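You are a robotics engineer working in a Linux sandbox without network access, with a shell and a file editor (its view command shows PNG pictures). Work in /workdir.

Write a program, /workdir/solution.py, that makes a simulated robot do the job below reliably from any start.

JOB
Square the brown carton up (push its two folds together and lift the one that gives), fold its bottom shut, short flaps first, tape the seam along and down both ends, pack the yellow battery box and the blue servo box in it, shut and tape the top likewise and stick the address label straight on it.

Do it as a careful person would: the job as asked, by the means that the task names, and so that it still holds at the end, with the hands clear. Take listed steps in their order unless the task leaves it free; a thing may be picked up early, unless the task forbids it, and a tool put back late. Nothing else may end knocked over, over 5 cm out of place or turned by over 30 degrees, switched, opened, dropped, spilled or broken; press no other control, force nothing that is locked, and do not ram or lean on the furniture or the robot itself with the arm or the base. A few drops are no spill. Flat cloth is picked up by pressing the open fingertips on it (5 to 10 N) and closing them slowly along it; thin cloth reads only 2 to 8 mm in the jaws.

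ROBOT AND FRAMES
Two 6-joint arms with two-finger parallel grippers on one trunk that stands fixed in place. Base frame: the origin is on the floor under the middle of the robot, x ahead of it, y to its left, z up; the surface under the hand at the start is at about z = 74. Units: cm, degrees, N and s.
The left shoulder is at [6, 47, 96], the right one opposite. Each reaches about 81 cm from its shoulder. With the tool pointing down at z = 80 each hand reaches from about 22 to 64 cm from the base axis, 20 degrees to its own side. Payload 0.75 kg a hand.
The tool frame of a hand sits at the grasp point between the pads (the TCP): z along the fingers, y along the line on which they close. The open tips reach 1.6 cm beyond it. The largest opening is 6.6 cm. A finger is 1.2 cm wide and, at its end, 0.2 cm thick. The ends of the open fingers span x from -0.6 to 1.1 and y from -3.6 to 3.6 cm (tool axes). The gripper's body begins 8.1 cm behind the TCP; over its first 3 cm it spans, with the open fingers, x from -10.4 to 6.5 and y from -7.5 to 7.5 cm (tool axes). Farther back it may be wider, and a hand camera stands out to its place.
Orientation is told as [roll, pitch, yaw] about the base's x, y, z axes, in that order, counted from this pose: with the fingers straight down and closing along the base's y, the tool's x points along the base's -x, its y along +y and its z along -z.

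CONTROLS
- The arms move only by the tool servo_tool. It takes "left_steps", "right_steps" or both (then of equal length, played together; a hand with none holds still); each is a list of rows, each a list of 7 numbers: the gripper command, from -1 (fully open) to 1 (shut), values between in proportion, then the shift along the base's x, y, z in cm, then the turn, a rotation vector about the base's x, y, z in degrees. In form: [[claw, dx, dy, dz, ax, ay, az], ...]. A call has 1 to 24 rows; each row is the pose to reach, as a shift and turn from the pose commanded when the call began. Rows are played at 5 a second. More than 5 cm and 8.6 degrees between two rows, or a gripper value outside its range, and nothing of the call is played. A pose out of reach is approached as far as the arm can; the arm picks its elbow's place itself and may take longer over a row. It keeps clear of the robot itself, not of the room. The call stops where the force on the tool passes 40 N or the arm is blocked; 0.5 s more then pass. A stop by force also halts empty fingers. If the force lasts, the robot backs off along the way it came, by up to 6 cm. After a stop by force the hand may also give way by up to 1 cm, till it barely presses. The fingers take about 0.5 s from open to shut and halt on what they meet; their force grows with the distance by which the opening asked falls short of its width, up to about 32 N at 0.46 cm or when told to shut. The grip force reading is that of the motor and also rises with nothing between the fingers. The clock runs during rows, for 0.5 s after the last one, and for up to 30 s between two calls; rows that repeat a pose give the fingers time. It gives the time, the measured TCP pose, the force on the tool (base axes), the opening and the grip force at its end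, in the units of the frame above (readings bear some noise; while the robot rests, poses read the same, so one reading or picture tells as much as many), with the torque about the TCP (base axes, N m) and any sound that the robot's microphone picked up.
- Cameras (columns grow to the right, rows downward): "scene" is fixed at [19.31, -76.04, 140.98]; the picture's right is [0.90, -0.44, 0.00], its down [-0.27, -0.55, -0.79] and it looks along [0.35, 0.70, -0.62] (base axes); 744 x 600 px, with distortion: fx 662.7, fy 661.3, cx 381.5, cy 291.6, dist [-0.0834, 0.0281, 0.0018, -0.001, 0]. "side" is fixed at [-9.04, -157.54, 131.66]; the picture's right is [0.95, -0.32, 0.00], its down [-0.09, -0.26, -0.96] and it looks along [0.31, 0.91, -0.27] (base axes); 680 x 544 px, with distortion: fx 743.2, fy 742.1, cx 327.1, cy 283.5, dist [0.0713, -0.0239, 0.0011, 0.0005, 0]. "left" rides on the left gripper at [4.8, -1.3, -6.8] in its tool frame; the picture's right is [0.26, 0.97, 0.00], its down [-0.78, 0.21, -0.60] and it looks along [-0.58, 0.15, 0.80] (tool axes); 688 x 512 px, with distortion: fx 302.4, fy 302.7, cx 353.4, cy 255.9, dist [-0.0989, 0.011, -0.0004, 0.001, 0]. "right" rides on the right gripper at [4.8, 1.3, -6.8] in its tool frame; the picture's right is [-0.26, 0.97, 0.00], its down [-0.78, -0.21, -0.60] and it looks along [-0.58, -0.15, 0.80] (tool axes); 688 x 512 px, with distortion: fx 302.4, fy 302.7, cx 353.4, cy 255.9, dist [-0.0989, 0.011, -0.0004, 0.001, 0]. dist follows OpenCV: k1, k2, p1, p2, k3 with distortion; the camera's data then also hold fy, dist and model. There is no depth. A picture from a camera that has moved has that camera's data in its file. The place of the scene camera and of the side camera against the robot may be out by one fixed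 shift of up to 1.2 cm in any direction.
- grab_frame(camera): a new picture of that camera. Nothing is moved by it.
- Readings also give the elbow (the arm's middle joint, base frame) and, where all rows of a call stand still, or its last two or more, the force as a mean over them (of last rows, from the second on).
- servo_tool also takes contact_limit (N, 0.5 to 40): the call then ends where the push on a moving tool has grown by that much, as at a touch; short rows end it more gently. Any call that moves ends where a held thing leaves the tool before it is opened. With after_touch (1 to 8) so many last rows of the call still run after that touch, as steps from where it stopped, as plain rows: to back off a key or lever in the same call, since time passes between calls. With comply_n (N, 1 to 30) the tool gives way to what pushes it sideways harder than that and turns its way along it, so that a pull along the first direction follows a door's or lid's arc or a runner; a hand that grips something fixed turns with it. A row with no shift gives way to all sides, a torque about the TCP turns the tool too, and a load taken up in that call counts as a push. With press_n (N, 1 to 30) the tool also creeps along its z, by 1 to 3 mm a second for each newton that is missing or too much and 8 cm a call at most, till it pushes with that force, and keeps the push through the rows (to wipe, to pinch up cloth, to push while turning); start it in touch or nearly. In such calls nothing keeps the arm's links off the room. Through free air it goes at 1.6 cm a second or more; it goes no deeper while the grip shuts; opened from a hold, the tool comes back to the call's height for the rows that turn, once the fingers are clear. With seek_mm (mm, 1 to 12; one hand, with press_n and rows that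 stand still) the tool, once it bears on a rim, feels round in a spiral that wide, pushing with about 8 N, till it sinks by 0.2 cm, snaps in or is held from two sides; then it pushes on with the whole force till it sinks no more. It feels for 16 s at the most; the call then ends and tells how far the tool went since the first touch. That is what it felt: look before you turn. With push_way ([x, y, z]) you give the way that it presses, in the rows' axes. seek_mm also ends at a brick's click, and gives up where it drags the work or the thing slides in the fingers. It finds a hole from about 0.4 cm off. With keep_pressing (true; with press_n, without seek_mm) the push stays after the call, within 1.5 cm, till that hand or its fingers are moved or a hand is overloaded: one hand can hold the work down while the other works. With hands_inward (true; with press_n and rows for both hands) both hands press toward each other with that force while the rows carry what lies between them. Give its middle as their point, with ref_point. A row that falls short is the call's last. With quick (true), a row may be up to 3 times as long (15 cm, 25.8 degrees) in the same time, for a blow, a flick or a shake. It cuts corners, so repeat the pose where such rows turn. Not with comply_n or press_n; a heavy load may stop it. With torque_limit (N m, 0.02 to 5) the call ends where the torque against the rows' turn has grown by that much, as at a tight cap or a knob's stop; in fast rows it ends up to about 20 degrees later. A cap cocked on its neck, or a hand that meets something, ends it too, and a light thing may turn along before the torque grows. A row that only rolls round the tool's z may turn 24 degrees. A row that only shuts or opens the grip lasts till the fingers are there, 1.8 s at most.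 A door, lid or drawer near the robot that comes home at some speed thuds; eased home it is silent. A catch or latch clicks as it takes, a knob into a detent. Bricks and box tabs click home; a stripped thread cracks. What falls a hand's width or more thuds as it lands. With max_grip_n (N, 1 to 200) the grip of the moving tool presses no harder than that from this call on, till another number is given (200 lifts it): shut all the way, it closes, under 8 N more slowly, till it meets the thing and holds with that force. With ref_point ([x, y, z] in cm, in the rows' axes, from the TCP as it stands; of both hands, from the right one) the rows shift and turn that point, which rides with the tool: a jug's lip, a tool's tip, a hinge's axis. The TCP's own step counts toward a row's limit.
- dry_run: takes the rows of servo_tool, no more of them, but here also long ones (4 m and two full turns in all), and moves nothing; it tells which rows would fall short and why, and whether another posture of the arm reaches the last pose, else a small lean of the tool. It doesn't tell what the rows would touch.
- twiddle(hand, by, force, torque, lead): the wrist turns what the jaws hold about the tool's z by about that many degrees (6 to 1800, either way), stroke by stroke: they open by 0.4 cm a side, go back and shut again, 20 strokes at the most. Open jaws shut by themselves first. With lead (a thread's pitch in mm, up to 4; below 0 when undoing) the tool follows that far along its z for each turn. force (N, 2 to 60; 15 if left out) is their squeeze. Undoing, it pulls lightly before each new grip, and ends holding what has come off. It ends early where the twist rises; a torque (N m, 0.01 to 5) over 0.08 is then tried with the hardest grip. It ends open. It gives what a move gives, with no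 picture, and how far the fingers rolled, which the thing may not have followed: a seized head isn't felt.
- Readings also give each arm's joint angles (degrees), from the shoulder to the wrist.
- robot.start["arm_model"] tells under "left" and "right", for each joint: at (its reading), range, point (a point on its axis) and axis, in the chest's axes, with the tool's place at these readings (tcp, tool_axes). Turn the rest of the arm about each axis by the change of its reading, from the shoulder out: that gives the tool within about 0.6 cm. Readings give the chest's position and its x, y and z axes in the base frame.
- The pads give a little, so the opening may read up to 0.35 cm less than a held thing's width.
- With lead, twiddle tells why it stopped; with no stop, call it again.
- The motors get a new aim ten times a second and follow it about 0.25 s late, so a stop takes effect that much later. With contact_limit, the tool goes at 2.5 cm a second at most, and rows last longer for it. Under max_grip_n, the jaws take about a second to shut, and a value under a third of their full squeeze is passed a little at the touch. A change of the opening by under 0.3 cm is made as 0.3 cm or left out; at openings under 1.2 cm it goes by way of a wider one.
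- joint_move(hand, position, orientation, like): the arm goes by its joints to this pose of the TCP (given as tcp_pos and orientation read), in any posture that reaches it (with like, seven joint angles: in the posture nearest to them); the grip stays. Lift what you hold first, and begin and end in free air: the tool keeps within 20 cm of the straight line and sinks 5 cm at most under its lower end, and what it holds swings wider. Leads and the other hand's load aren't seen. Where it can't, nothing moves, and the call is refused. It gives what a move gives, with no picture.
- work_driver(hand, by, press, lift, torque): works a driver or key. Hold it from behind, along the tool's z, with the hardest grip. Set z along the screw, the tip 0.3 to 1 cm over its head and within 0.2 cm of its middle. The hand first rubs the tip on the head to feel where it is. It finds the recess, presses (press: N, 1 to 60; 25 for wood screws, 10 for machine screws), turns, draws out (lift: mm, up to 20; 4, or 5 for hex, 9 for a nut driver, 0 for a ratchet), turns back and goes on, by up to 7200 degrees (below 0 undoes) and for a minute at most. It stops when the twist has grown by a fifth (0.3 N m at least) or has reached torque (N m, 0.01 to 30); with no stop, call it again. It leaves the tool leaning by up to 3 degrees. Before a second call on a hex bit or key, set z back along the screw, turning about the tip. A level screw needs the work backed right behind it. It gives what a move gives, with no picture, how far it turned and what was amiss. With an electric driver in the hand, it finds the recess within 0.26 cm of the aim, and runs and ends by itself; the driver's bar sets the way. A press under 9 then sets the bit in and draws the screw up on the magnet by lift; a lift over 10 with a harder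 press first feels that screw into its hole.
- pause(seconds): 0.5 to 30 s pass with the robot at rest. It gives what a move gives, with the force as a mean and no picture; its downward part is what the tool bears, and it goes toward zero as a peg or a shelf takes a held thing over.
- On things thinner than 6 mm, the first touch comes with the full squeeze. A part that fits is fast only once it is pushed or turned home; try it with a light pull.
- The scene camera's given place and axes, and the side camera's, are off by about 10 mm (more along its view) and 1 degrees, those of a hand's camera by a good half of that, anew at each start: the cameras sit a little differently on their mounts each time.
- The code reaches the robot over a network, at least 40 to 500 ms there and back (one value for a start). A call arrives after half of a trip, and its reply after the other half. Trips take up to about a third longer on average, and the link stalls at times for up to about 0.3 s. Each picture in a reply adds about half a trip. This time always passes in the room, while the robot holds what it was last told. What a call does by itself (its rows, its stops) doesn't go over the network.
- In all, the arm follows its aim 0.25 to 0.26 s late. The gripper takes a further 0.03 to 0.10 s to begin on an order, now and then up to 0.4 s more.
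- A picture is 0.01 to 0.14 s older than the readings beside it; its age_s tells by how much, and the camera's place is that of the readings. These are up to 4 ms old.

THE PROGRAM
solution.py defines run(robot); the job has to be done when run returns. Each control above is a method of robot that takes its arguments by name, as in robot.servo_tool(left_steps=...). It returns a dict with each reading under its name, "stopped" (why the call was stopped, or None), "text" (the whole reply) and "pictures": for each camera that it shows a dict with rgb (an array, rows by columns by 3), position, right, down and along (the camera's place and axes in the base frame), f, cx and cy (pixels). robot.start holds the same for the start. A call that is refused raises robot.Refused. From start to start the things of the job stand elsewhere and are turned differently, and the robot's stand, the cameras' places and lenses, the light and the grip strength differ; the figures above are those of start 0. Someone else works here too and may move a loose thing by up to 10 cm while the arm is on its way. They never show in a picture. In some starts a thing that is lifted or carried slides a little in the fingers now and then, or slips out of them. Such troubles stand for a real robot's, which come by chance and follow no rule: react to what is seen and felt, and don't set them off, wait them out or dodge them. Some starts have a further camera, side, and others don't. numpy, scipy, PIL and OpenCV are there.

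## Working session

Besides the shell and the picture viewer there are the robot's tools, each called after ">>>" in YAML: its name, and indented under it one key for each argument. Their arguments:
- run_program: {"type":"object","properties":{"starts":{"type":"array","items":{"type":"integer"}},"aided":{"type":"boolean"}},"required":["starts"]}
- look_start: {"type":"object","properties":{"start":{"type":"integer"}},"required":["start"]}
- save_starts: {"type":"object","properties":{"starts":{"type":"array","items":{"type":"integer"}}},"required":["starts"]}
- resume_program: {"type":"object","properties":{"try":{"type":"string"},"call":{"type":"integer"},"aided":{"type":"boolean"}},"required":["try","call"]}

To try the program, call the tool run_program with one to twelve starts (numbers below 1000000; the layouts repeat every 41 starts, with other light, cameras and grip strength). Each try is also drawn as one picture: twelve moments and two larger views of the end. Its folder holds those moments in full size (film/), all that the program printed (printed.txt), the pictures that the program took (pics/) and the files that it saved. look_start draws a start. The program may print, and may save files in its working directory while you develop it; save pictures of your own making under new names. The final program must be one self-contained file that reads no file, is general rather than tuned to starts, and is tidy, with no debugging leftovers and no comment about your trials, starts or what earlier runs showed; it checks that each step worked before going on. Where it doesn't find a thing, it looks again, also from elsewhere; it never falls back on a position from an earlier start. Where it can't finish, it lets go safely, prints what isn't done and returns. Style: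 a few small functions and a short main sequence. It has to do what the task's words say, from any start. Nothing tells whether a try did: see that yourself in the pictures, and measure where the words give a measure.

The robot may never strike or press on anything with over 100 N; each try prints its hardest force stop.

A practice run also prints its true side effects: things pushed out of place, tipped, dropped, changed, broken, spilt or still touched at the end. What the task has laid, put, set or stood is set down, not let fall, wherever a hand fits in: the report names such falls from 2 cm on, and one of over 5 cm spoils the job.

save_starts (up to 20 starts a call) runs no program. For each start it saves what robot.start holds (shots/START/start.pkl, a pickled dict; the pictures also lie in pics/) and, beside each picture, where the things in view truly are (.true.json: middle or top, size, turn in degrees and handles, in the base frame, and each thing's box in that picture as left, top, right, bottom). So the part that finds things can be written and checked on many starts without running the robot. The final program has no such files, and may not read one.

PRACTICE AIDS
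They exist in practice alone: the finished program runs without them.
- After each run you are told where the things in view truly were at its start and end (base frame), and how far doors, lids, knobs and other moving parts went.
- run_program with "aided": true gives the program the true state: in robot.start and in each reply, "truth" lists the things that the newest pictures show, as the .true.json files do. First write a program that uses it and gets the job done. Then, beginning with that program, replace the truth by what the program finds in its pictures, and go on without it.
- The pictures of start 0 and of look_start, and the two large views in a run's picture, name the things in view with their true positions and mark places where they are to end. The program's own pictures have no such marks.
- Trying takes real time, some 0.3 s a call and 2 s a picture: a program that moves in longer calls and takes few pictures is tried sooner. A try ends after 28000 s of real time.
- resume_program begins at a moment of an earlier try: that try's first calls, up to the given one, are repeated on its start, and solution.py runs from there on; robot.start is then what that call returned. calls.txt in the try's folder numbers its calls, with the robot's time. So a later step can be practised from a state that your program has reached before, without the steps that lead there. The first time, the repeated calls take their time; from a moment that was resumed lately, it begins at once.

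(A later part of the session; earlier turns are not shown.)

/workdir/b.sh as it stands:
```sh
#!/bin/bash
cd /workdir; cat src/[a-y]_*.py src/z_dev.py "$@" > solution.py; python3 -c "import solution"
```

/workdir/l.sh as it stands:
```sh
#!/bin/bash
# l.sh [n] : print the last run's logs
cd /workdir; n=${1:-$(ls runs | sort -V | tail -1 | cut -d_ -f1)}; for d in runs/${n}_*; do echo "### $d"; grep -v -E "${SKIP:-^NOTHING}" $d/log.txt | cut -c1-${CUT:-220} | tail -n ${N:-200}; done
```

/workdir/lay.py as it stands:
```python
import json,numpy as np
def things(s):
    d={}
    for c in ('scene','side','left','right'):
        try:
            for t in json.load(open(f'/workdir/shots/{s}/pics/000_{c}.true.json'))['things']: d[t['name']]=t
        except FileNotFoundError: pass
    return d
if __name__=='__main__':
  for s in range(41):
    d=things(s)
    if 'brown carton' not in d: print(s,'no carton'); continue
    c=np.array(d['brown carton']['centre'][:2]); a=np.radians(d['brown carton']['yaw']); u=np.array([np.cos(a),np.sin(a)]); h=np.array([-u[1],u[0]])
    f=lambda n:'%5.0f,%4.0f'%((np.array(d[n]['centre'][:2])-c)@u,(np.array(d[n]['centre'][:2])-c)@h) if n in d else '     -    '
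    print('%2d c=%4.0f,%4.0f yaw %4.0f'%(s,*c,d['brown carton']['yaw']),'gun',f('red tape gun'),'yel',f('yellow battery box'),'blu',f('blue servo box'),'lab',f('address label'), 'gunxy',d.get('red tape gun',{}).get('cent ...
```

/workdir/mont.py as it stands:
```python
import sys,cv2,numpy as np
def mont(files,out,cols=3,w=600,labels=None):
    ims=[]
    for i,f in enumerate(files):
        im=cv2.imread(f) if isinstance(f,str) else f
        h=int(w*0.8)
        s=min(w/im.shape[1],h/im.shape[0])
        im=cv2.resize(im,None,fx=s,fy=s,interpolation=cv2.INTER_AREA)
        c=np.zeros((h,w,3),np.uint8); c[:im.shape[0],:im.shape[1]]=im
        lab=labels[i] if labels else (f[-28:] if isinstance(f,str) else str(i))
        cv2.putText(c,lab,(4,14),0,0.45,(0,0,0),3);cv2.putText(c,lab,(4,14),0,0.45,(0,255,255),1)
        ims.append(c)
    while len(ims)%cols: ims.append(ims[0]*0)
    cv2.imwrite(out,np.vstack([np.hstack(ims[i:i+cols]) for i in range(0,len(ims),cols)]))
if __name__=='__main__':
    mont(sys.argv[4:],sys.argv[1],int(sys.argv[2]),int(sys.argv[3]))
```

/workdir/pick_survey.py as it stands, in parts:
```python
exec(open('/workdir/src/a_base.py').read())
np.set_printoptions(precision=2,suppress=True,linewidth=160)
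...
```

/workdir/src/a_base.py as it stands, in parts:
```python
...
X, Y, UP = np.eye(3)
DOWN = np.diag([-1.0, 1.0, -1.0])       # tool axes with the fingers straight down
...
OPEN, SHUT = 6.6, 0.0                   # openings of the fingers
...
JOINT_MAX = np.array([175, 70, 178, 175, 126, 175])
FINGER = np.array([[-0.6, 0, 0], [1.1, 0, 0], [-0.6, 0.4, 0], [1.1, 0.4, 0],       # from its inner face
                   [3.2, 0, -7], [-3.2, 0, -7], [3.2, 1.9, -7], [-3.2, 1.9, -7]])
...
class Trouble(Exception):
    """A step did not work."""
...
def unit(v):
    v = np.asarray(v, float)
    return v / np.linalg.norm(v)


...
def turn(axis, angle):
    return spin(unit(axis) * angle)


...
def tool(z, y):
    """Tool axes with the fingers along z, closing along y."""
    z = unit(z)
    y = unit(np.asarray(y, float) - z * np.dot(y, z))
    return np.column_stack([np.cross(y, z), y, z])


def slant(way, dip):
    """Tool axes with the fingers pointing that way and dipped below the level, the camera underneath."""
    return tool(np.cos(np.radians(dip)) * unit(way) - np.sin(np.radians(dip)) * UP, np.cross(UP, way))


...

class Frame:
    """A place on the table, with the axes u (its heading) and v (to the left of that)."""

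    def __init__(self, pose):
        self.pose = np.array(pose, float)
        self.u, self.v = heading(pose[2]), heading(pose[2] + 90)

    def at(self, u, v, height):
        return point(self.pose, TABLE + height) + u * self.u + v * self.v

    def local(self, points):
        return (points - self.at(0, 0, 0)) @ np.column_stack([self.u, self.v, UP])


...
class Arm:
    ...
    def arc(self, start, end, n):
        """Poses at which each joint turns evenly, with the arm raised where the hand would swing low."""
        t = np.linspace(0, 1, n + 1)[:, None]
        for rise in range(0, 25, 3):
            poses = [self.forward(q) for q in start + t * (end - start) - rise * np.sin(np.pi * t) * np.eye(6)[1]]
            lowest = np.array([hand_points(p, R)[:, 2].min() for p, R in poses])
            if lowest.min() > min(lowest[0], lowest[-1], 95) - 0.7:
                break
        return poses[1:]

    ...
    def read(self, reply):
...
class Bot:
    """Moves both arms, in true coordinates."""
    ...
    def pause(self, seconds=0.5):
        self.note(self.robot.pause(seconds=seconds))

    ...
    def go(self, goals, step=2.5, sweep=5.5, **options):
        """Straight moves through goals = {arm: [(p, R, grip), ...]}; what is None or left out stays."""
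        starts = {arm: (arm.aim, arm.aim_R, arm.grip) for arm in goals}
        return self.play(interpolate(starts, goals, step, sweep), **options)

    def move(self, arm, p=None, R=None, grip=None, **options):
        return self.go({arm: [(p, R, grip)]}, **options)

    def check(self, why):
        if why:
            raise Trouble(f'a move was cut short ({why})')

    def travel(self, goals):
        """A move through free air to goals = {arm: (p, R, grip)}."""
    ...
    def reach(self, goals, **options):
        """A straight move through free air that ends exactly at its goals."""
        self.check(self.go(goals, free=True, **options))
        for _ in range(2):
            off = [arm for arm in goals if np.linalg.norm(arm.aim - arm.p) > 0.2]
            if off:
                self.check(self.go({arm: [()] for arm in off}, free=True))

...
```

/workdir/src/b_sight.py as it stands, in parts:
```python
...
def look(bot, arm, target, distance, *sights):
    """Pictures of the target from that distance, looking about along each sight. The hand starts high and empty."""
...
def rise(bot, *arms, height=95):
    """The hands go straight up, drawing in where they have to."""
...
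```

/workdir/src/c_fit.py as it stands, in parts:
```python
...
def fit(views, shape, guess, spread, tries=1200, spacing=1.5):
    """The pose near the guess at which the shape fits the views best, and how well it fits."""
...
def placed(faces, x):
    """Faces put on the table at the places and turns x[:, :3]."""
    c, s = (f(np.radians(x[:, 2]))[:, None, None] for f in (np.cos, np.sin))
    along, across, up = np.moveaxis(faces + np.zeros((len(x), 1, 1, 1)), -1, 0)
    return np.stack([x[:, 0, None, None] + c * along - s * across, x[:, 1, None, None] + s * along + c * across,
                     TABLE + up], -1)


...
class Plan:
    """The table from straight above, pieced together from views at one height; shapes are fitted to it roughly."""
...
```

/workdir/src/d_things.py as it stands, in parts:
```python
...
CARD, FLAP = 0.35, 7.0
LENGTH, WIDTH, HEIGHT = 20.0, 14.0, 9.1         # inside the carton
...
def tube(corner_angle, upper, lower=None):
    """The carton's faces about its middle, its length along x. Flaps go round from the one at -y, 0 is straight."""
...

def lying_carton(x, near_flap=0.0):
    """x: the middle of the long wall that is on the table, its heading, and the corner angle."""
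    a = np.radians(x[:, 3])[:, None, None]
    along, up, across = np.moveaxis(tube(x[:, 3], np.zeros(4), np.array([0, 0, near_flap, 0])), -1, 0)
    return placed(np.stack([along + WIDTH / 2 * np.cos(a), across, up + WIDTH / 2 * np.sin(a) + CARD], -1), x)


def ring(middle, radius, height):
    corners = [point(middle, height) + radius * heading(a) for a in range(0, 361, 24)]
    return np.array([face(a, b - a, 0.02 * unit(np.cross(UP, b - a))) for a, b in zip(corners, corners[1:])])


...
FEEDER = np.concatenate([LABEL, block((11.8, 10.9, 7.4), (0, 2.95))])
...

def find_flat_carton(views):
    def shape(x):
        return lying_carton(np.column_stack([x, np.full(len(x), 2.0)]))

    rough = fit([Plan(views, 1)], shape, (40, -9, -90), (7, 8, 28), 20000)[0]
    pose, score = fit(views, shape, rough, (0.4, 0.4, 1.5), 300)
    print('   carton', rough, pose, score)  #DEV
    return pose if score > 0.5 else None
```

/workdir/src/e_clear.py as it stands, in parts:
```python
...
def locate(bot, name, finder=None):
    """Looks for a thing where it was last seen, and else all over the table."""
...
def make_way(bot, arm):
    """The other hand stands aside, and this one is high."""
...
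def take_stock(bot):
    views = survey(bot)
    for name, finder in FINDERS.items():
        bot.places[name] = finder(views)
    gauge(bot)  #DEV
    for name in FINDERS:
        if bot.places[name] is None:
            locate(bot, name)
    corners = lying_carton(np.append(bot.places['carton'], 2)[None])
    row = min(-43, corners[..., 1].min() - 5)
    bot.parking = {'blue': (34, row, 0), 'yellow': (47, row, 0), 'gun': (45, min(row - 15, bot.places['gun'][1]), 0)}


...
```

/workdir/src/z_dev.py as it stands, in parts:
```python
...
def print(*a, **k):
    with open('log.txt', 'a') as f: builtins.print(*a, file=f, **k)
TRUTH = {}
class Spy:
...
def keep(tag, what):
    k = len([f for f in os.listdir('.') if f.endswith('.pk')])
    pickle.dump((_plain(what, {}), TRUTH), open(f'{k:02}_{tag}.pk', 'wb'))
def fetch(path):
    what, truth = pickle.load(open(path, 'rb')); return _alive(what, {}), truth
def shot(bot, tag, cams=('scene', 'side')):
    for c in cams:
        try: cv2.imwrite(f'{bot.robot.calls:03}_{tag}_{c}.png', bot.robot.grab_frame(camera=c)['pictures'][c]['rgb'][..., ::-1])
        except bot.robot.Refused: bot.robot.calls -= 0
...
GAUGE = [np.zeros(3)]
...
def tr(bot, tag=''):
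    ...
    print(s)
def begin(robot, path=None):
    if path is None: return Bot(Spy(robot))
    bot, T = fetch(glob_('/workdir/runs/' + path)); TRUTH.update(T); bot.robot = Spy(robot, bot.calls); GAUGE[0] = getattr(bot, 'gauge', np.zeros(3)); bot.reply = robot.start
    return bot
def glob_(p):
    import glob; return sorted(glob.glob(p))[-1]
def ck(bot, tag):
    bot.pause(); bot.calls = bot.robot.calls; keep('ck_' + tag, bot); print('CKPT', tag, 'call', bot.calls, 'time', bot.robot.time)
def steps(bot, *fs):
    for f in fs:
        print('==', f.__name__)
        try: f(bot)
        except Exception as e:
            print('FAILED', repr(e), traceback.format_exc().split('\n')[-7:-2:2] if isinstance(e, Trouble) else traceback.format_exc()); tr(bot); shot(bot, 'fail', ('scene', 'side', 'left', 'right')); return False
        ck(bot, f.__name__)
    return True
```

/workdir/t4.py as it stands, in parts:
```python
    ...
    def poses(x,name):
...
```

```bash
cd /workdir; CUT=180 ./l.sh 036 | head -30; CUT=180 ./l.sh 037 | head -30; ls runs/076_start12 runs/076_start12/film; python3 - <<'E'
import lay
for s in range(41):
    t=lay.things(s)
    if s==0: print(t.keys())
E
```

```text
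### runs/036_start13
[62] pin  L[47.36 -5.76 78.23] F[ 3.  1. 13.] R[ 40.33 -17.27  75.38] F[-11.  -9.  17.] ang [2.0, 2.0] [46.5, -0.7, 74.2] -77.0 tilt 0
[14.91 -8.48  0.23]
 | bbf -42.9 | btf 0.0 | bw 178.0 | fbf 0.1 | ftf 0.1 | lbf 0.3 | ltf 0.0 | lw 2.0 | rbf -0.0 | rtf -0.0 | rw 2.0 || brown carton [46.5, -0.7, 74.2] yaw -77.0 tilt 0 z [74.0, 74.4]
[63]   L[44.76 -1.55 82.9 ] F[ 10. -11.  -3.] R[ 40.47 -17.11  75.22] F[-9. -8. 20.] ang [2.0, 2.0] [46.2, -0.4, 74.5] -75.0 tilt 2
0.6614422093679622
[69] under  L[41.54  6.76 78.26] F[-11.  19.  12.] R[ 40.77 -17.11  75.22] F[-6. -7. 16.] ang [2.6, 2.6] [46.6, -0.4, 74.6] -76.0 tilt 3
[-9.42 -2.68  0.73]
CKPT a call 69
[70] 20  L[41.71  4.98 83.67] F[-1.  4. -4.] R[ 40.78 -17.1   75.22] F[-6. -6. 17.] ang [19.7, 19.7] [46.8, -1.0, 77.5] -76.0 tilt 20
[-7.69 -2.97  6.15]
[71] rel  L[41.35  6.16 78.22] F[-7.  6.  8.] R[ 40.8  -17.1   75.21] F[-7. -6. 17.] ang [9.0, 9.0] [46.7, -0.5, 75.7] -76.0 tilt 9
[72] 30  L[41.96  3.82 86.21] F[ -2.   4. -10.] R[ 40.82 -17.06  75.27] F[-5. -7. 17.] ang [27.2, 27.2] [47.1, -1.4, 78.9] -76.0 tilt 28
[-6.54 -3.05  8.71]
[73] rel  L[41.33  6.12 78.24] F[-6.  6.  7.] R[ 40.89 -17.05  75.2 ] F[-5. -5. 16.] ang [11.1, 11.1] [47.0, -0.6, 76.1] -76.0 tilt 11
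[74] 40  L[43.63  2.81 88.76] F[-1. 10. -7.] R[ 41.09 -17.05  75.62] F[-8. -7. 15.] ang [32.9, 32.9] [48.6, -2.0, 80.3] -80.0 tilt 34
[-5.14 -1.66 11.26]
[75] rel  L[41.35  6.15 78.25] F[-8.  8. 10.] R[ 41.   -17.08  75.2 ] F[-3. -4. 15.] ang [11.1, 11.1] [48.1, -0.6, 76.1] -78.0 tilt 11
[76]   L[40.26 10.09 79.95] F[ 6. -5. -5.] R[ 41.   -17.07  75.2 ] F[-5. -6. 20.] ang [11.0, 11.0] [48.1, -0.6, 76.1] -78.0 tilt 11
[77] out  L[40.15 10.23 79.98] F[ 5. -5. -5.] R[ 37.04 -18.49  75.47] F[ 4.  4. -5.] ang [9.2, 9.2] [44.3, -1.9, 75.6] -79.0 tilt 8
[78] out  L[40.1  10.28 80.04] F[ 5. -4. -5.] R[ 36.9  -18.58  75.52] F[ 3.  3. -5.] ang [8.4, 8.4] [44.3, -1.9, 75.3] -79.0 tilt 7
 | bbf -34.5 | btf -1.2 | bw 171.6 | fbf 0.1 | ftf 0.7 | lbf 0.3 | ltf 0.0 | lw 8.4 | rbf -0.0 | rtf 1.3 | rw 8.4 || brown carton [44.3, -1.9, 75.3] yaw -79.0 tilt 7 z [74.0, 76.6]
CKPT b call 78
### runs/037_start13
[79] out  L[40.12 10.29 80.08] F[ 4. -4. -5.] R[ 32.75 -18.86  79.64] F[ 3.  5. -6.] ang [9.0, 9.0] [44.3, -1.9, 74.2] -78.0 tilt 0
[ 14.44 -13.46   4.49]
[81] out  L[40.77  9.93 90.3 ] F[ 1. -1. -5.] R[ 31.86 -18.69  92.11] F[ 1. -0. -5.] ang [9.0, 9.0] [44.3, -1.9, 74.2] -78.0 tilt 0
[  35.99   37.75  106.07   78.32   25.27 -112.25] [ 19.2   40.2   88.83  14.61  50.46 -92.09]
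[-11.48  -0.72   1.32] [25.99 -0.56  0.33]
[89]   L[40.73 10.08 76.88] F[-6.  4.  4.] R[ 48.67 -27.86  75.96] F[5. 0. 8.] ang [9.0, 9.0] [44.3, -1.9, 74.2] -78.0 tilt 0
CKPT a call 89
[90] 4  L[41.24  8.75 76.95] F[-5.  5.  3.] R[ 48.26 -26.19  76.06] F[-9. -4.  2.] ang [9.0, 9.0] [44.3, -1.8, 74.2] -78.0 tilt 0
[91] 4  L[41.35  8.77 76.95] F[-6.  8.  6.] R[ 48.4  -26.07  76.07] F[ -8. -11.   3.] ang [8.9, 8.9] [44.4, -1.8, 74.2] -78.0 tilt 0
[92] 8  L[41.53  8.89 76.93] F[-6. 11.  7.] R[ 48.41 -25.82  76.74] F[ -0. -12.  -4.] ang [11.6, 11.5] [44.5, -1.6, 74.2] -78.0 tilt 0
[93] 15  L[41.58  8.95 76.95] F[-7. 12.  9.] R[ 48.42 -25.33  78.46] F[  0. -12.  -3.] ang [18.9, 18.9] [44.6, -1.6, 74.2] -78.0 tilt 0
[94] 25  L[42.02  8.31 77.07] F[-7. 13.  9.] R[ 48.45 -24.88  80.78] F[-0. -6. -4.] ang [29.1, 29.1] [45.0, -2.1, 74.2] -79.0 tilt 0
[95] 40  L[42.27  7.32 77.23] F[-8. 13. 10.] R[ 48.21 -23.76  83.96] F[ 0. -6. -3.] ang [45.3, 45.3] [45.3, -3.3, 74.2] -79.0 tilt 0
[96] 55  L[42.84  5.26 77.4 ] F[-8. 14. 12.] R[ 48.11 -22.77  86.55] F[-0. -5. -2.] ang [63.1, 63.1] [45.9, -5.7, 74.2] -79.0 tilt 0
[97] 70  L[42.51  4.25 76.72] F[-5. 11.  6.] R[ 47.41 -20.17  88.39] F[-2. -3. -4.] ang [80.1, 80.1] [46.0, -7.1, 74.4] -79.0 tilt 1
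[98] 85  L[42.55  3.12 76.75] F[-6. 10.  6.] R[ 46.77 -17.67  88.96] F[-8. -8. -1.] ang [95.0, 95.0] [46.2, -8.4, 74.6] -79.0 tilt 2
CKPT b call 100
runs/076_start12:
00_survey.pk
01_ck_take_stock.pk
02_look.pk
03_look.pk
04_ck_park_gun.pk
05_look.pk
06_look.pk
07_look.pk
08_look.pk
09_ck_park_boxes.pk
calls.txt
film
film.png
log.txt
pics
printed.txt
solution.py

runs/076_start12/film:
00_0s.png
01_27s.png
02_46s.png
03_70s.png
04_89s.png
05_111s.png
06_149s.png
07_195s.png
08_235s.png
09_278s.png
10_327s.png
11_368s.png
dict_keys(['brown carton', 'yellow battery box', 'brown carton inside', 'blue servo box', 'address label', 'brown carton back wall', 'brown carton left wall', 'brown carton back bottom flap', 'brown carton front bottom flap', 'brown carton left bottom flap', 'brown carton right wall', 'brown carton back top flap', 'brown carton front top flap', 'brown carton left top flap', 'brown carton right bottom flap', 'brown carton right top flap'])
```

```bash
cd /workdir; python3 - <<'E'
import lay, numpy as np
for s in range(41):
    t=lay.things(s)
    c=t['brown carton']; l=t['address label']; g=t.get('red tape gun')
    print(s, np.round(c['centre'][:2],1), round(c['yaw']), 'label', np.round(l['centre'][:2],1), round(l['yaw']), 'gun', g and (np.round(g['centre'][:2]), round(g['yaw'])))
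E
cat lay.py
```

```text
0 [ 37.7 -12.9] -77 label [53.6  7.5] -87 gun None
1 [44.4  2.7] -99 label [59.  22.5] -81 gun (array([ 51., -29.]), -1)
2 [41.2 -9.3] -98 label [56.1 13.8] -99 gun None
3 [42.7 -8.4] -84 label [56.8 14.2] -89 gun None
4 [43.7 -8.9] -113 label [53.8 13.1] -98 gun None
5 [ 43.1 -21.9] -83 label [54.9 -0.8] -88 gun (array([ 48., -52.]), -3)
6 [46.  -5.1] -105 label [53.2 17.7] -88 gun (array([ 48., -38.]), 6)
7 [37.3 -9.8] -95 label [57.6  6.7] -86 gun None
8 [50.7 -6.1] -93 label [55.9 13.9] -93 gun None
9 [ 46.2 -13.4] -117 label [56.3  8.3] -94 gun (array([ 46., -46.]), -3)
10 [ 43.1 -15.2] -101 label [53.  8.] -90 gun None
11 [ 37.4 -12. ] -93 label [63.4  8.4] -90 gun None
12 [ 39.8 -10. ] -77 label [54.6 12.9] -86 gun None
13 [37.1  2.3] -90 label [51.9 19. ] -102 gun None
14 [44.8 -6.5] -118 label [60.3 17.1] -91 gun None
15 [ 43.8 -10.5] -68 label [64.  12.9] -91 gun None
import json,numpy as np
def things(s):
    d={}
    for c in ('scene','side','left','right'):
        try:
            for t in json.load(open(f'/workdir/shots/{s}/pics/000_{c}.true.json'))['things']: d[t['name']]=t
        except FileNotFoundError: pass
    return d
if __name__=='__main__':
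  for s in range(41):
    d=things(s)
    if 'brown carton' not in d: print(s,'no carton'); continue
    c=np.array(d['brown carton']['centre'][:2]); a=np.radians(d['brown carton']['yaw']); u=np.array([np.cos(a),np.sin(a)]); h=np.array([-u[1],u[0]])
    f=lambda n:'%5.0f,%4.0f'%((np.array(d[n]['centre'][:2])-c)@u,(np.array(d[n]['centre'][:2])-c)@h) if n in d else '     -    '
    print('%2d c=%4.0f,%4.0f yaw %4.0f'%(s,*c,d['brown carton']['yaw']),'gun',f('red tape gun'),'yel',f('yellow battery box'),'blu',f('blue servo box'),'lab',f('address label'), 'gunxy',d.get('red tape gun',{}).get('centre',[0,0])[:2])Traceback (most recent call last):
  File "<stdin>", line 4, in <module>
KeyError: 'brown carton'
```

View /workdir/runs/076_start12/film/11_368s.png

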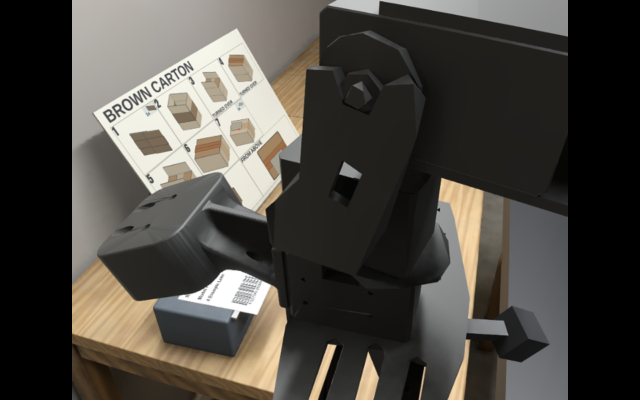

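```bash
cd /workdir; python3 - <<'E'
import lay, numpy as np
for s in range(41):
    t=lay.things(s)
    c=t.get('brown carton'); l=t.get('address label')
    print(s, c and (np.round(c['centre'][:2],1).tolist(), round(c['yaw'])), 'label', l and (np.round(l['centre'][:2],1).tolist(), round(l['yaw'])))
E
ls start0/pics; cat runs/076_start12/log.txt | cut -c1-170 | tail -22
```

```text
0 ([37.7, -12.9], -77) label ([53.6, 7.5], -87)
1 ([44.4, 2.7], -99) label ([59.0, 22.5], -81)
2 ([41.2, -9.3], -98) label ([56.1, 13.8], -99)
3 ([42.7, -8.4], -84) label ([56.8, 14.2], -89)
4 ([43.7, -8.9], -113) label ([53.8, 13.1], -98)
5 ([43.1, -21.9], -83) label ([54.9, -0.8], -88)
6 ([46.0, -5.1], -105) label ([53.2, 17.7], -88)
7 ([37.3, -9.8], -95) label ([57.6, 6.7], -86)
8 ([50.7, -6.1], -93) label ([55.9, 13.9], -93)
9 ([46.2, -13.4], -117) label ([56.3, 8.3], -94)
10 ([43.1, -15.2], -101) label ([53.0, 8.0], -90)
11 ([37.4, -12.0], -93) label ([63.4, 8.4], -90)
12 ([39.8, -10.0], -77) label ([54.6, 12.9], -86)
13 ([37.1, 2.3], -90) label ([51.9, 19.0], -102)
14 ([44.8, -6.5], -118) label ([60.3, 17.1], -91)
15 ([43.8, -10.5], -68) label ([64.0, 12.9], -91)
16 None label ([48.7, 1.2], -98)
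17 ([39.9, -15.4], -91) label ([56.8, 4.1], -107)
18 ([41.2, -4.6], -74) label ([55.8, 16.5], -100)
19 ([45.7, -12.4], -102) label ([62.8, 9.1], -89)
20 ([40.9, -11.2], -86) label ([53.9, 8.8], -87)
21 ([41.4, -5.5], -52) label ([55.2, 18.6], -86)
22 ([30.7, -10.5], -81) label ([50.3, 11.3], -70)
23 ([47.0, -20.6], -91) label ([54.8, 1.8], -90)
24 ([49.4, -4.1], -136) label ([57.3, 15.2], -91)
25 ([34.5, -12.7], -53) label ([51.3, 7.2], -81)
26 ([48.0, -3.5], -90) label ([63.0, 18.0], -90)
27 ([43.0, -13.5], -90) label ([58.0, 8.0], -90)
28 ([41.3, -11.7], -74) label ([59.8, 8.1], -81)
29 ([47.1, -11.8], -117) label ([63.4, 7.6], -88)
30 ([37.3, 3.1], -75) label ([57.4, 19.8], -84)
31 ([49.6, -2.7], -90) label ([55.7, 16.6], -77)
32 ([43.0, -13.5], -90) label ([58.0, 8.0], -90)
33 ([42.8, -14.0], -86) label ([62.9, 8.1], -87)
34 ([28.5, -4.5], -86) label ([51.8, 19.0], -97)
35 ([47.1, -15.5], -87) label ([54.1, 6.7], -108)
36 ([42.7, -13.7], -78) label ([62.2, 9.0], -88)
37 ([40.9, -14.6], -89) label ([59.0, 8.9], -97)
38 ([39.0, 0.8], -100) label ([58.0, 18.0], -90)
39 ([41.2, -11.2], -80) label ([57.7, 5.7], -87)
40 ([45.1, -5.6], -70) label ([53.3, 16.2], -86)
000_left.json
000_left.png
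000_right.json
000_right.png
000_scene.json
000_scene.png
000_side.json
000_side.png
   fits [ 30.59   6.98 131.22] 1.32
gauge [-0.72 -0.21  0.58] ['carton', 'gun', 'label', 'yellow', 'blue'] [ 0.3   0.09 -0.12 -0.02 -0.1   0.07 -0.03 -0.06  0.02 -0.07]
CKPT take_stock call 64 time 194.5
== park_gun
   fits [ 42.75 -42.32  -0.58] 1.08
   seen gun [ 42.75 -42.32  -0.58] err [ 0.15 -0.14] -0.2 z 76.9
   fits [ 42.75 -42.27  -0.47] 1.11
   fits [ 45.1  -57.62   0.16] 1.12 [ 36.57 -57.56   1.25] 0.21
   seen gun [ 45.1  -57.62   0.16] err [ 0.14 -0.16] -0.4 z 76.9
CKPT park_gun call 83 time 234.7
== park_boxes
   fits [ 30.64   7.05 131.37] 1.58
   seen blue [ 30.64   7.05 131.37] err [0.03 0.14] -0.2 z 75.4
   grasp [(np.float64(1.4), 'right', (0, -1.05), 0), (np.float64(1.6), 'right', (0, 1.05), 0)]
   fits [ 30.55   6.79 131.85] 1.63
   fits
   fits
   fits [42.48  8.73 25.27] 1.56 [42.47  8.73 25.29] 1.56
   seen yellow [42.48  8.73 25.27] err [0.08 0.1 ] -0.3 z 75.7
   grasp [(np.float64(2.7), 'right', (-30, 0.0), 0), (np.float64(3.2), 'right', (30, 0.0), 0)]
   fits [42.39  8.57 25.43] 1.70
CKPT park_boxes call 139 time 367.7
```

View /workdir/start0/pics/000_scene.png

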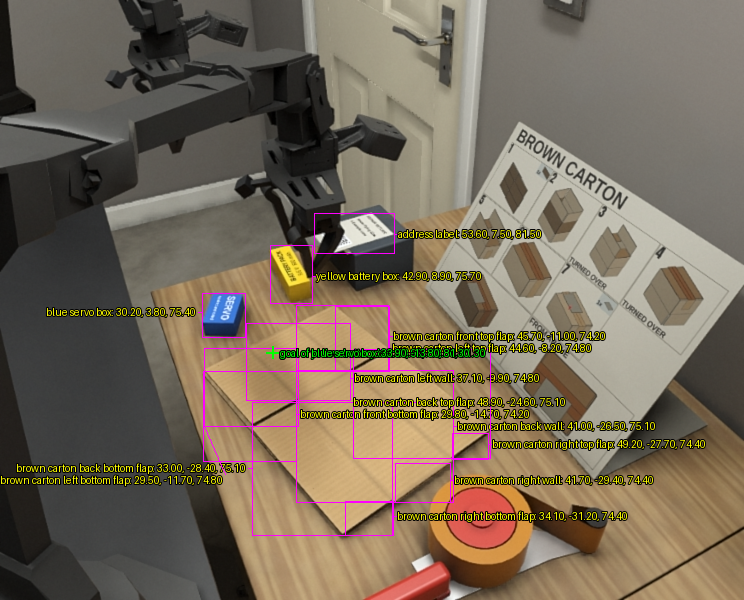

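```bash
cd /workdir
python3 - <<'E'
import re
s=open('src/z_dev.py').read()
i=s.index('def begin(')
s=s[:i]+'''def glob_(p):
    import glob; return sorted(glob.glob(p))[-1]
def ck(bot, tag):
    bot.pause(); bot.calls = bot.robot.calls; keep(f'ck_{tag}_T{bot.robot.time:.1f}', bot); print('CKPT', tag, 'call', bot.calls, 'time', bot.robot.time)
def main(robot, *fs, after=None):
    if robot.start['time_s'] < 1: bot = Bot(Spy(robot))
    else:
        import glob
        c = [(abs(float(f.split('_T')[-1][:-3]) - robot.start['time_s']), f) for f in glob.glob('/workdir/runs/*/*_ck_*_T*.pk')]
        def miss(f): return sum(np.abs(a.q - np.delete(robot.start[a.side + '_joint angles'], 2)).sum() for a in fetch(f)[0].arms)
        path = min([f for d, f in sorted(c)[:6]], key=miss); print('from', path, robot.start['time_s'], miss(path))
        bot, T = fetch(path); TRUTH.update(T); bot.robot = Spy(robot, bot.calls); GAUGE[0] = getattr(bot, 'gauge', np.zeros(3)); bot.reply = robot.start
        tag = after or path.split('_ck_')[1].split('_T')[0]; names = [f.__name__ for f in fs]
        if tag in names: fs = fs[names.index(tag) + 1:]
    for f in fs:
        print('==', f.__name__); t0 = time.process_time()
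        try: f(bot)
        except Exception as e:
            print('FAILED', repr(e), [l.split('line ')[-1] for l in traceback.format_exc().split('\\n') if 'line ' in l][1:] if isinstance(e, Trouble) else traceback.format_exc()); tr(bot); shot(bot, 'fail', ('scene', 'side', 'left', 'right')); return False
        ck(bot, f.__name__)
    return True
def peek(bot, tag=''):
    """fresh truth"""
    bot.robot.grab_frame(camera='scene'); tr(bot, tag)
'''
open('src/z_dev.py','w').write(s)

s=open('src/a_base.py').read()
s=s.replace("[-0.6, 0.4, 0], [1.1, 0.4, 0],  ","[-0.6, 0.3, 0], [1.1, 0.3, 0],  ")
s=s.replace('''class Frame:
''','''def extent(R, opening, way):
    """How far the fingertips stand out that way from the point between them."""
    tips = FINGER[:4] + opening / 2 * Y
    return (np.concatenate([tips, tips * [1, -1, 1]]) @ R.T @ way).max()


def cos(angle):
    return np.cos(np.radians(angle))


def sin(angle):
    return np.sin(np.radians(angle))


class Frame:
''')
s=s.replace("tool(np.cos(np.radians(dip)) * unit(way) - np.sin(np.radians(dip)) * UP, np.cross(UP, way))","tool(cos(dip) * unit(way) - sin(dip) * UP, np.cross(UP, way))")
s=s.replace("lowest[-1], 95) - 0.7","lowest[-1], 100) - 0.7")
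open('src/a_base.py','w').write(s)

s=open('src/d_things.py').read()
old=s[s.index('def lying_carton'):s.index('def ring')]
new='''def lying_carton(x):
    """x: the middle of the long wall on the table, its heading, the corner angle and that of the flap nearest on top."""
    a = x[:, 3, None, None]
    along, up, across = np.moveaxis(tube(x[:, 3], np.zeros(4), x[:, 4:] * [0, 0, 1, 0]), -1, 0)
    return placed(np.stack([along + WIDTH / 2 * cos(a), across, up + WIDTH / 2 * sin(a) + CARD], -1), x)


def flat_carton(x):
    return lying_carton(np.column_stack([x, np.tile((2, 0), (len(x), 1))]))


'''
s=s.replace(old,new)
old=s[s.index('def find_flat_carton'):]
new='''def find_flat_carton(views):
    rough = fit([Plan(views, 1)], flat_carton, (40, -9, -90), (7, 8, 28), 20000)[0]
    pose, score = fit(views, flat_carton, rough, (0.4, 0.4, 1.5), 300)
    print('   carton', rough, pose, score)  #DEV
    return pose if score > 0.5 else None
'''
s=s.replace(old,new)
open('src/d_things.py','w').write(s)
s=open('src/e_clear.py').read()
s=s.replace("corners = lying_carton(np.append(bot.places['carton'], 2)[None])","corners = flat_carton(np.array([bot.places['carton'], opening_place(bot)]))")
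open('src/e_clear.py','w').write(s)
E
cd runs; for d in 076_start12 076_start38; do grep CKPT $d/log.txt | while read a tag b call c t; do f=$(ls $d/*ck_$tag.pk); mv $f ${f%.pk}_T$t.pk; done; ls $d/*ck*; done
cd ..; cat > src/f_square.py <<'E'


# ---------------------------------------------------------------- squaring the carton up

MOUTH = HEIGHT / 2 + FLAP       # from the carton's middle to the ends of its long flaps


def feeder_gap(bot, poses):
    """How far the label and its feeder keep from the far side and the left end of the flat carton at each pose."""
    corners = placed(FEEDER[:2], bot.places['label'][None]).reshape(-1, 3)
    return np.array([(Frame(pose).local(corners)[:, :2] * [-1, 1] - (LENGTH / 2, MOUTH)).max(1).min() for pose in poses])


def opening_place(bot):
    """Where both hands work well on the flat carton."""
    for shift in np.arange(0, 1.01, 0.05):
        pose = np.array([38, -8, -60]) + shift * np.array([-2.5, -10, 3])
        if feeder_gap(bot, [pose])[0] > 3:
            break
    return pose


def see_lying(bot, corners):
    """Looks at the lying carton, whose corner angle is near one of these. Gives its frame and its angles."""
    guess = Frame(bot.places['carton'])
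    make_way(bot, bot.R)
    middle = guess.at(7 * cos(max(corners)), 0, 7 * sin(max(corners)))
    views = look(bot, bot.R, middle, 30 + 4 * sin(max(corners)), -UP - 0.6 * guess.u + 0.2 * guess.v, 0.5 * guess.v - UP)
    fits = [fit(views, lying_carton, (*guess.pose, a, flap), (2, 2, 4, 2 + a / 15, 2 - flap / 4), 3000)
            for a in corners for flap in ([0, -30] if a < 5 else [-30])]
    print('   fits', *[f'{x} {s:.2f}' for x, s in fits])  #DEV
    x, score = max(fits, key=lambda f: f[1])
    tr(bot, 'seen')  #DEV
    if score < 0.5:
        return locate(bot, 'carton'), 2, 0
    bot.places['carton'] = x[:3]
    return Frame(x[:3]), x[3], x[4]


def drag_carton(bot, carton, goal):
    """Two fingertips draw the flat carton over the table and turn it, keeping it off the feeder."""
    arm, t = bot.R, np.linspace(0, 1, 13)[:, None]
    paths = [carton.pose + t * (goal - carton.pose) - k * sin(180 * t) * [0.5, 1, 0] for k in range(7)]
    path = max(paths, key=lambda poses: min(feeder_gap(bot, poses[2:]).min(), 1.5))
    stops = [(Frame(pose).at(12, 0, 0.2), turn(UP, pose[2] + 90) @ DOWN) for pose in path]
    p, R = stops[0]
    bot.travel({arm: (p + 12 * UP, R, OPEN)})
    bot.reach({arm: [(p + 2.5 * UP,)]})
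    bot.check(bot.move(arm, p, step=0.7))
    peek(bot, 'pressed')  #DEV
    bot.check(bot.go({arm: stops}, step=1, sweep=3))
    peek(bot, 'dragged')  #DEV
    bot.check(bot.move(arm, arm.aim + 4 * UP, step=1, free=True))
    bot.places['carton'] = goal


def lift_flap(bot, carton):
    """While the left hand holds the carton down, the right fingertips get under the upper flap and bend it up."""
    L, R = bot.arms
    steady = slant(carton.u, 60)
    wedge = tool(cos(47) * carton.v - sin(47) * UP, -UP)
    hold = carton.at(-2, 0, extent(steady, OPEN, -UP) + 0.2)
    bot.travel({L: (hold + 12 * UP, steady, OPEN), R: (carton.at(14, -13.5, 12), wedge, SHUT)})
    bot.reach({L: [(hold + 2.5 * UP,)], R: [(carton.at(14, -13.3, 2),)]})
    bot.check(bot.go({L: [(hold - 0.5 * UP,)], R: [(carton.at(14, -13.3, 0.3),)]}, step=0.6))
    peek(bot, 'down')  #DEV
    for angles in ([0], [5, 10, 15], [20, 30], [40, 50, 60, 65]):  #DEV
        arc = [(carton.at(14, 0.35 - HEIGHT / 2 - 6.5 * cos(a), 0.3 + 6.5 * sin(a)),) for a in angles]
        bot.check(bot.go({R: arc}, step=0.4))
        peek(bot, f'flap {angles[-1]}')  #DEV
    bot.check(bot.go({R: [(carton.at(14, -10, 4.5),), (carton.at(14, -14, 3),)]}, step=1, free=True))
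    peek(bot, 'flap off')  #DEV
    return wedge


def prise_open(bot, carton):
    """Lifts the left fold, with the lower layer pinned down, so that the walls keep a little apart."""
    L, R = bot.arms
    lift_flap(bot, carton)
    bot.check(bot.go({R: [(carton.at(14, -13, 2),), (carton.at(14, -8.5, 1.2),), (carton.at(14, -8.5, -0.7),)]}, step=0.6))
    peek(bot, 'pinned')  #DEV
    spatula = tool(cos(45) * carton.u - sin(45) * UP, -UP)

    def under(angle, radius):
        return carton.at(LENGTH / 2 - radius * cos(angle), -3, radius * sin(angle)) - spatula @ [0, 3.6, 0], spatula

    bot.check(bot.move(L, L.aim + 9 * UP, free=True))
    bot.travel({L: (under(0, 22.5)[0] + 9 * UP, spatula, OPEN)})
    bot.reach({L: [under(3, 22.5)]})
    peek(bot, 'ready')  #DEV
    bot.check(bot.go({L: [under(-0.3, 22), under(-0.3, 18.8)]}, step=0.4))
    peek(bot, 'under')  #DEV
    bot.check(bot.go({L: [under(a, 18.7) for a in range(5, 36, 5)]}, step=0.8))
    peek(bot, 'lifted')  #DEV
    bot.check(bot.go({L: [under(a, 18.7) for a in range(30, 0, -5)] + [under(2, 23)]}, step=1.2))
    peek(bot, 'lowered')  #DEV
    bot.check(bot.go({R: [(carton.at(14, -8.5, 1.3),), (carton.at(14, -14.5, 3),)]}, step=0.8, free=True))
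    peek(bot, 'out')  #DEV
    rise(bot, L, R)


def bring_carton(bot):
    goal, carton = opening_place(bot), locate(bot, 'carton')
    for _ in range(4):
        if np.all(np.abs(carton.pose - goal) < (2, 2.5, 7)) and feeder_gap(bot, [carton.pose])[0] > 1.5:
            return
        drag_carton(bot, carton, goal)
        carton = see_lying(bot, [2])[0]
    raise Trouble('the flat carton does not follow')


def start_carton(bot):
    prise_open(bot, Frame(bot.places['carton']))
    see_lying(bot, [2, 10])
E
cat > e.py <<'E'
def run(robot):
    main(robot, take_stock, park_gun, park_boxes, bring_carton, start_carton)
E
./b.sh e.py
```

```text
076_start12/01_ck_take_stock_T194.5.pk
076_start12/04_ck_park_gun_T234.7.pk
076_start12/09_ck_park_boxes_T367.7.pk
076_start38/01_ck_take_stock_T187.6.pk
076_start38/04_ck_park_gun_T229.8.pk
076_start38/08_ck_park_boxes_T368.2.pk
```

>>> resume_program:
  try: "076_start38"
  call: 149
  aided: true

```text
start 38: the program ran to its end; ended at 482 s after 48 calls; force stops 1, the hardest at 57 N; side effects: parcel left is still touched; picture: runs/077_start38/film.png
truly, at the start (base frame, cm): brown carton middle [39.0, 0.8, 74.2], turned -100.0 degrees; yellow battery box middle [49.6, 15.2, 75.7], turned -89.0 degrees; brown carton inside top [35.1, 1.5, 81.3], turned -100.0 degrees; blue servo box middle [59.3, -1.3, 75.4], turned 58.0 degrees; address label middle [58.0, 18.0, 81.5], turned -90.0 degrees; brown carton back wall middle [36.6, -13.0, 75.1], turned to 178.0 degrees (shut 90.0, open 0.0); brown carton back bottom flap middle [28.6, -11.6, 75.1], turned to 0.0 degrees (shut 90.0, open 0.0); brown carton right wall middle [36.0, -16.0, 74.4], turned to 2.0 degrees (shut 90.0, open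 0.0); brown carton right bottom flap middle [28.4, -14.6, 74.4], turned to -0.0 degrees (shut 90.0, open 0.0); brown carton back top flap middle [44.6, -14.4, 75.1], turned to 0.0 degrees (shut 90.0, open 0.0); brown carton right top flap middle [43.7, -17.3, 74.4], turned to -0.0 degrees (shut 90.0, open 0.0); brown carton front bottom flap middle [31.0, 2.2, 74.2], turned to 0.0 degrees (shut 90.0, open 0.0); brown carton left wall middle [39.5, 3.7, 74.8], turned to 2.0 degrees (shut 90.0, open 0.0); brown carton left bottom flap middle [31.9, 5.1, 74.8], turned to 0.0 degrees (shut 90.0, open 0.0); brown carton front top flap middle [47.0, -0.6, 74.2], turned to 0.0 degrees (shut 90.0, open 0.0); brown carton left top flap middle [47.2, 2.4, 74.8], turned to 0.0 degrees (shut 90.0, open 0.0)
truly, at the end (base frame, cm): brown carton middle [38.4, -7.6, 74.2], turned -62.0 degrees; yellow battery box middle [46.9, -43.2, 75.7], turned 179.0 degrees; brown carton inside top [34.9, -9.4, 81.3], turned -62.0 degrees; blue servo box middle [34.3, -43.3, 75.4], turned 180.0 degrees; address label middle [58.0, 18.0, 81.5], turned -90.0 degrees; brown carton left wall middle [37.0, -4.9, 74.8], turned to 2.0 degrees (shut 90.0, open 0.0); brown carton back bottom flap middle [37.8, -23.8, 75.0], turned to 0.4 degrees (shut 90.0, open 0.0); brown carton right bottom flap middle [39.6, -26.2, 74.4], turned to -0.0 degrees (shut 90.0, open 0.0); brown carton left bottom flap middle [30.1, -8.6, 74.8], turned to 0.3 degrees (shut 90.0, open 0.0); brown carton left top flap middle [43.8, -1.3, 74.8], turned to 0.0 degrees (shut 90.0, open 0.0); brown carton front bottom flap middle [31.2, -11.4, 74.2], turned to 0.0 degrees (shut 90.0, open 0.0); brown carton front top flap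 middle [45.6, -3.7, 74.2], turned to 0.0 degrees (shut 90.0, open 0.0); brown carton back wall middle [45.0, -19.9, 75.1], turned to 178.0 degrees (shut 90.0, open 0.0); brown carton right wall middle [46.4, -22.6, 74.4], turned to 2.0 degrees (shut 90.0, open 0.0); brown carton back top flap middle [52.2, -16.1, 75.1], turned to 0.0 degrees (shut 90.0, open 0.0); brown carton right top flap middle [53.2, -18.9, 74.4], turned to 0.0 degrees (shut 90.0, open 0.0)
truly, parts that move: brown carton back wall turns from 90 (shut) to 0 (open) degrees: 178 at the start, 178 to 178 on the way, 178 at the end; brown carton back bottom flap turns from 90 (shut) to 0 (open) degrees: 0 at the start, 0 to 0.5 on the way, 0.4 at the end; brown carton right wall turns from 90 (shut) to 0 (open) degrees: 2 at the start, 2 to 2 on the way, 2 at the end; brown carton right bottom flap turns from 90 (shut) to 0 (open) degrees: -0 at the start, -0 to -0 on the way, -0 at the end; brown carton back top flap turns from 90 (shut) to 0 (open) degrees: 0 at the start, 0 to 0 on the way, 0 at the end; brown carton right top flap turns from 90 (shut) to 0 (open) degrees: -0 at the start, -0 to -0 on the way, 0 at the end; brown carton front bottom flap turns from 90 (shut) to 0 (open) degrees: 0 at the start, 0 to 0 on the way, 0 at the end; brown carton left wall turns from 90 (shut) to 0 (open) degrees: 2 at the start, 2 to 2 on the way, 2 at the end
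```

```bash
cd /workdir; ./l.sh
```

```text
### runs/077_start38
from /workdir/runs/076_start38/08_ck_park_boxes_T368.2.pk 368.2 0.0
== bring_carton
   carton [  43.64  -14.04 -100.46] [ 44.93 -14.14 -98.6 ] 0.44982929261327015
   carton [ 38.79   0.91 -99.07] [ 38.6    1.07 -99.45] 0.8618507290481833
   seen carton [ 38.6    1.07 -99.45] err [-0.35  0.07] 0.1 z 74.2
[169] pressed L[37.1  4.7 97.4] lag[-0.2  0.2  0.9] F[-2  3  0] R[ 36.8 -10.7  75.3] lag[-0.2 -0.1 -1.1] F[-7 -6 16] lw=2 C[39.   1.1 74.2] -100 t0
[172] dragged L[37.1  4.7 97.4] lag[-0.2  0.2  1. ] F[-3  2  0] R[ 44.5 -17.5  75.3] lag[-0.5 -0.9 -1.1] F[-8 -3  8] lw=2 C[38.  -6.9 74.4] -61 t2
   fits [ 37.94  -7.14 -61.34   3.35   1.77] 0.82 [ 37.94  -7.14 -61.36   3.45   2.4 ] 0.82
[184] seen R[ 34.5 -18.3  93. ] lag[ 0.1 -0.   0. ] F[ 6  4 -1] lw=2 C[38.2 -7.1 74.2] -62 t0
CKPT bring_carton call 185 time 463.4
== start_carton
[192] down L[37.3 -6.1 75.5] lag[-0.4  0.7 -1.2] F[-5  9  6] R[ 32.7 -26.1  74.2] lag[0.3 0.3 0.1] F[-2 -1  6] lw=2 C[38.3 -7.3 74.2] -62 t0
    ![193] stopped in row 5 (right hand): the force on the tool passed its limit at 57 N (the readings are from after the stop); the commande
FAILED Trouble('a move was cut short (stopped in row 5 (right hand): the force on the tool passed its limit at 57 N (the readings are from after the stop); the commanded pose is now the measured one)') ['1049, in start_c
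[193]  L[37.4 -6.2 75.5] lag[-0.4  0.8 -1.2] F[ 2 -3  1] R[ 33.1 -25.8  74.2] lag[0. 0. 0.] F[2 1 2] lw=2 C[38.4 -7.4 74.2] -62 t0
```

```bash
cd /workdir; ls runs/077_start38; cat runs/077_start38/printed.txt | tail -5; tail -12 runs/077_start38/calls.txt | cut -c1-400; python3 mont.py v/a.png 2 640 runs/077_start38/*fail*.png
```

```text
00_look.pk
01_look.pk
02_look.pk
03_ck_bring_carton_T463.4.pk
193_fail_scene.png
194_fail_side.png
195_fail_left.png
196_fail_right.png
calls.txt
film
film.png
log.txt
pics
printed.txt
solution.py
186 469.1 s servo_tool
187 473.9 s servo_tool
188 475.6 s servo_tool
189 476.4 s servo_tool
190 477.3 s servo_tool
191 478.9 s servo_tool
192 479.1 s grab_frame
193 480.6 s servo_tool
194 480.7 s grab_frame
195 480.9 s grab_frame
196 481.1 s grab_frame
197 481.4 s grab_frame
```

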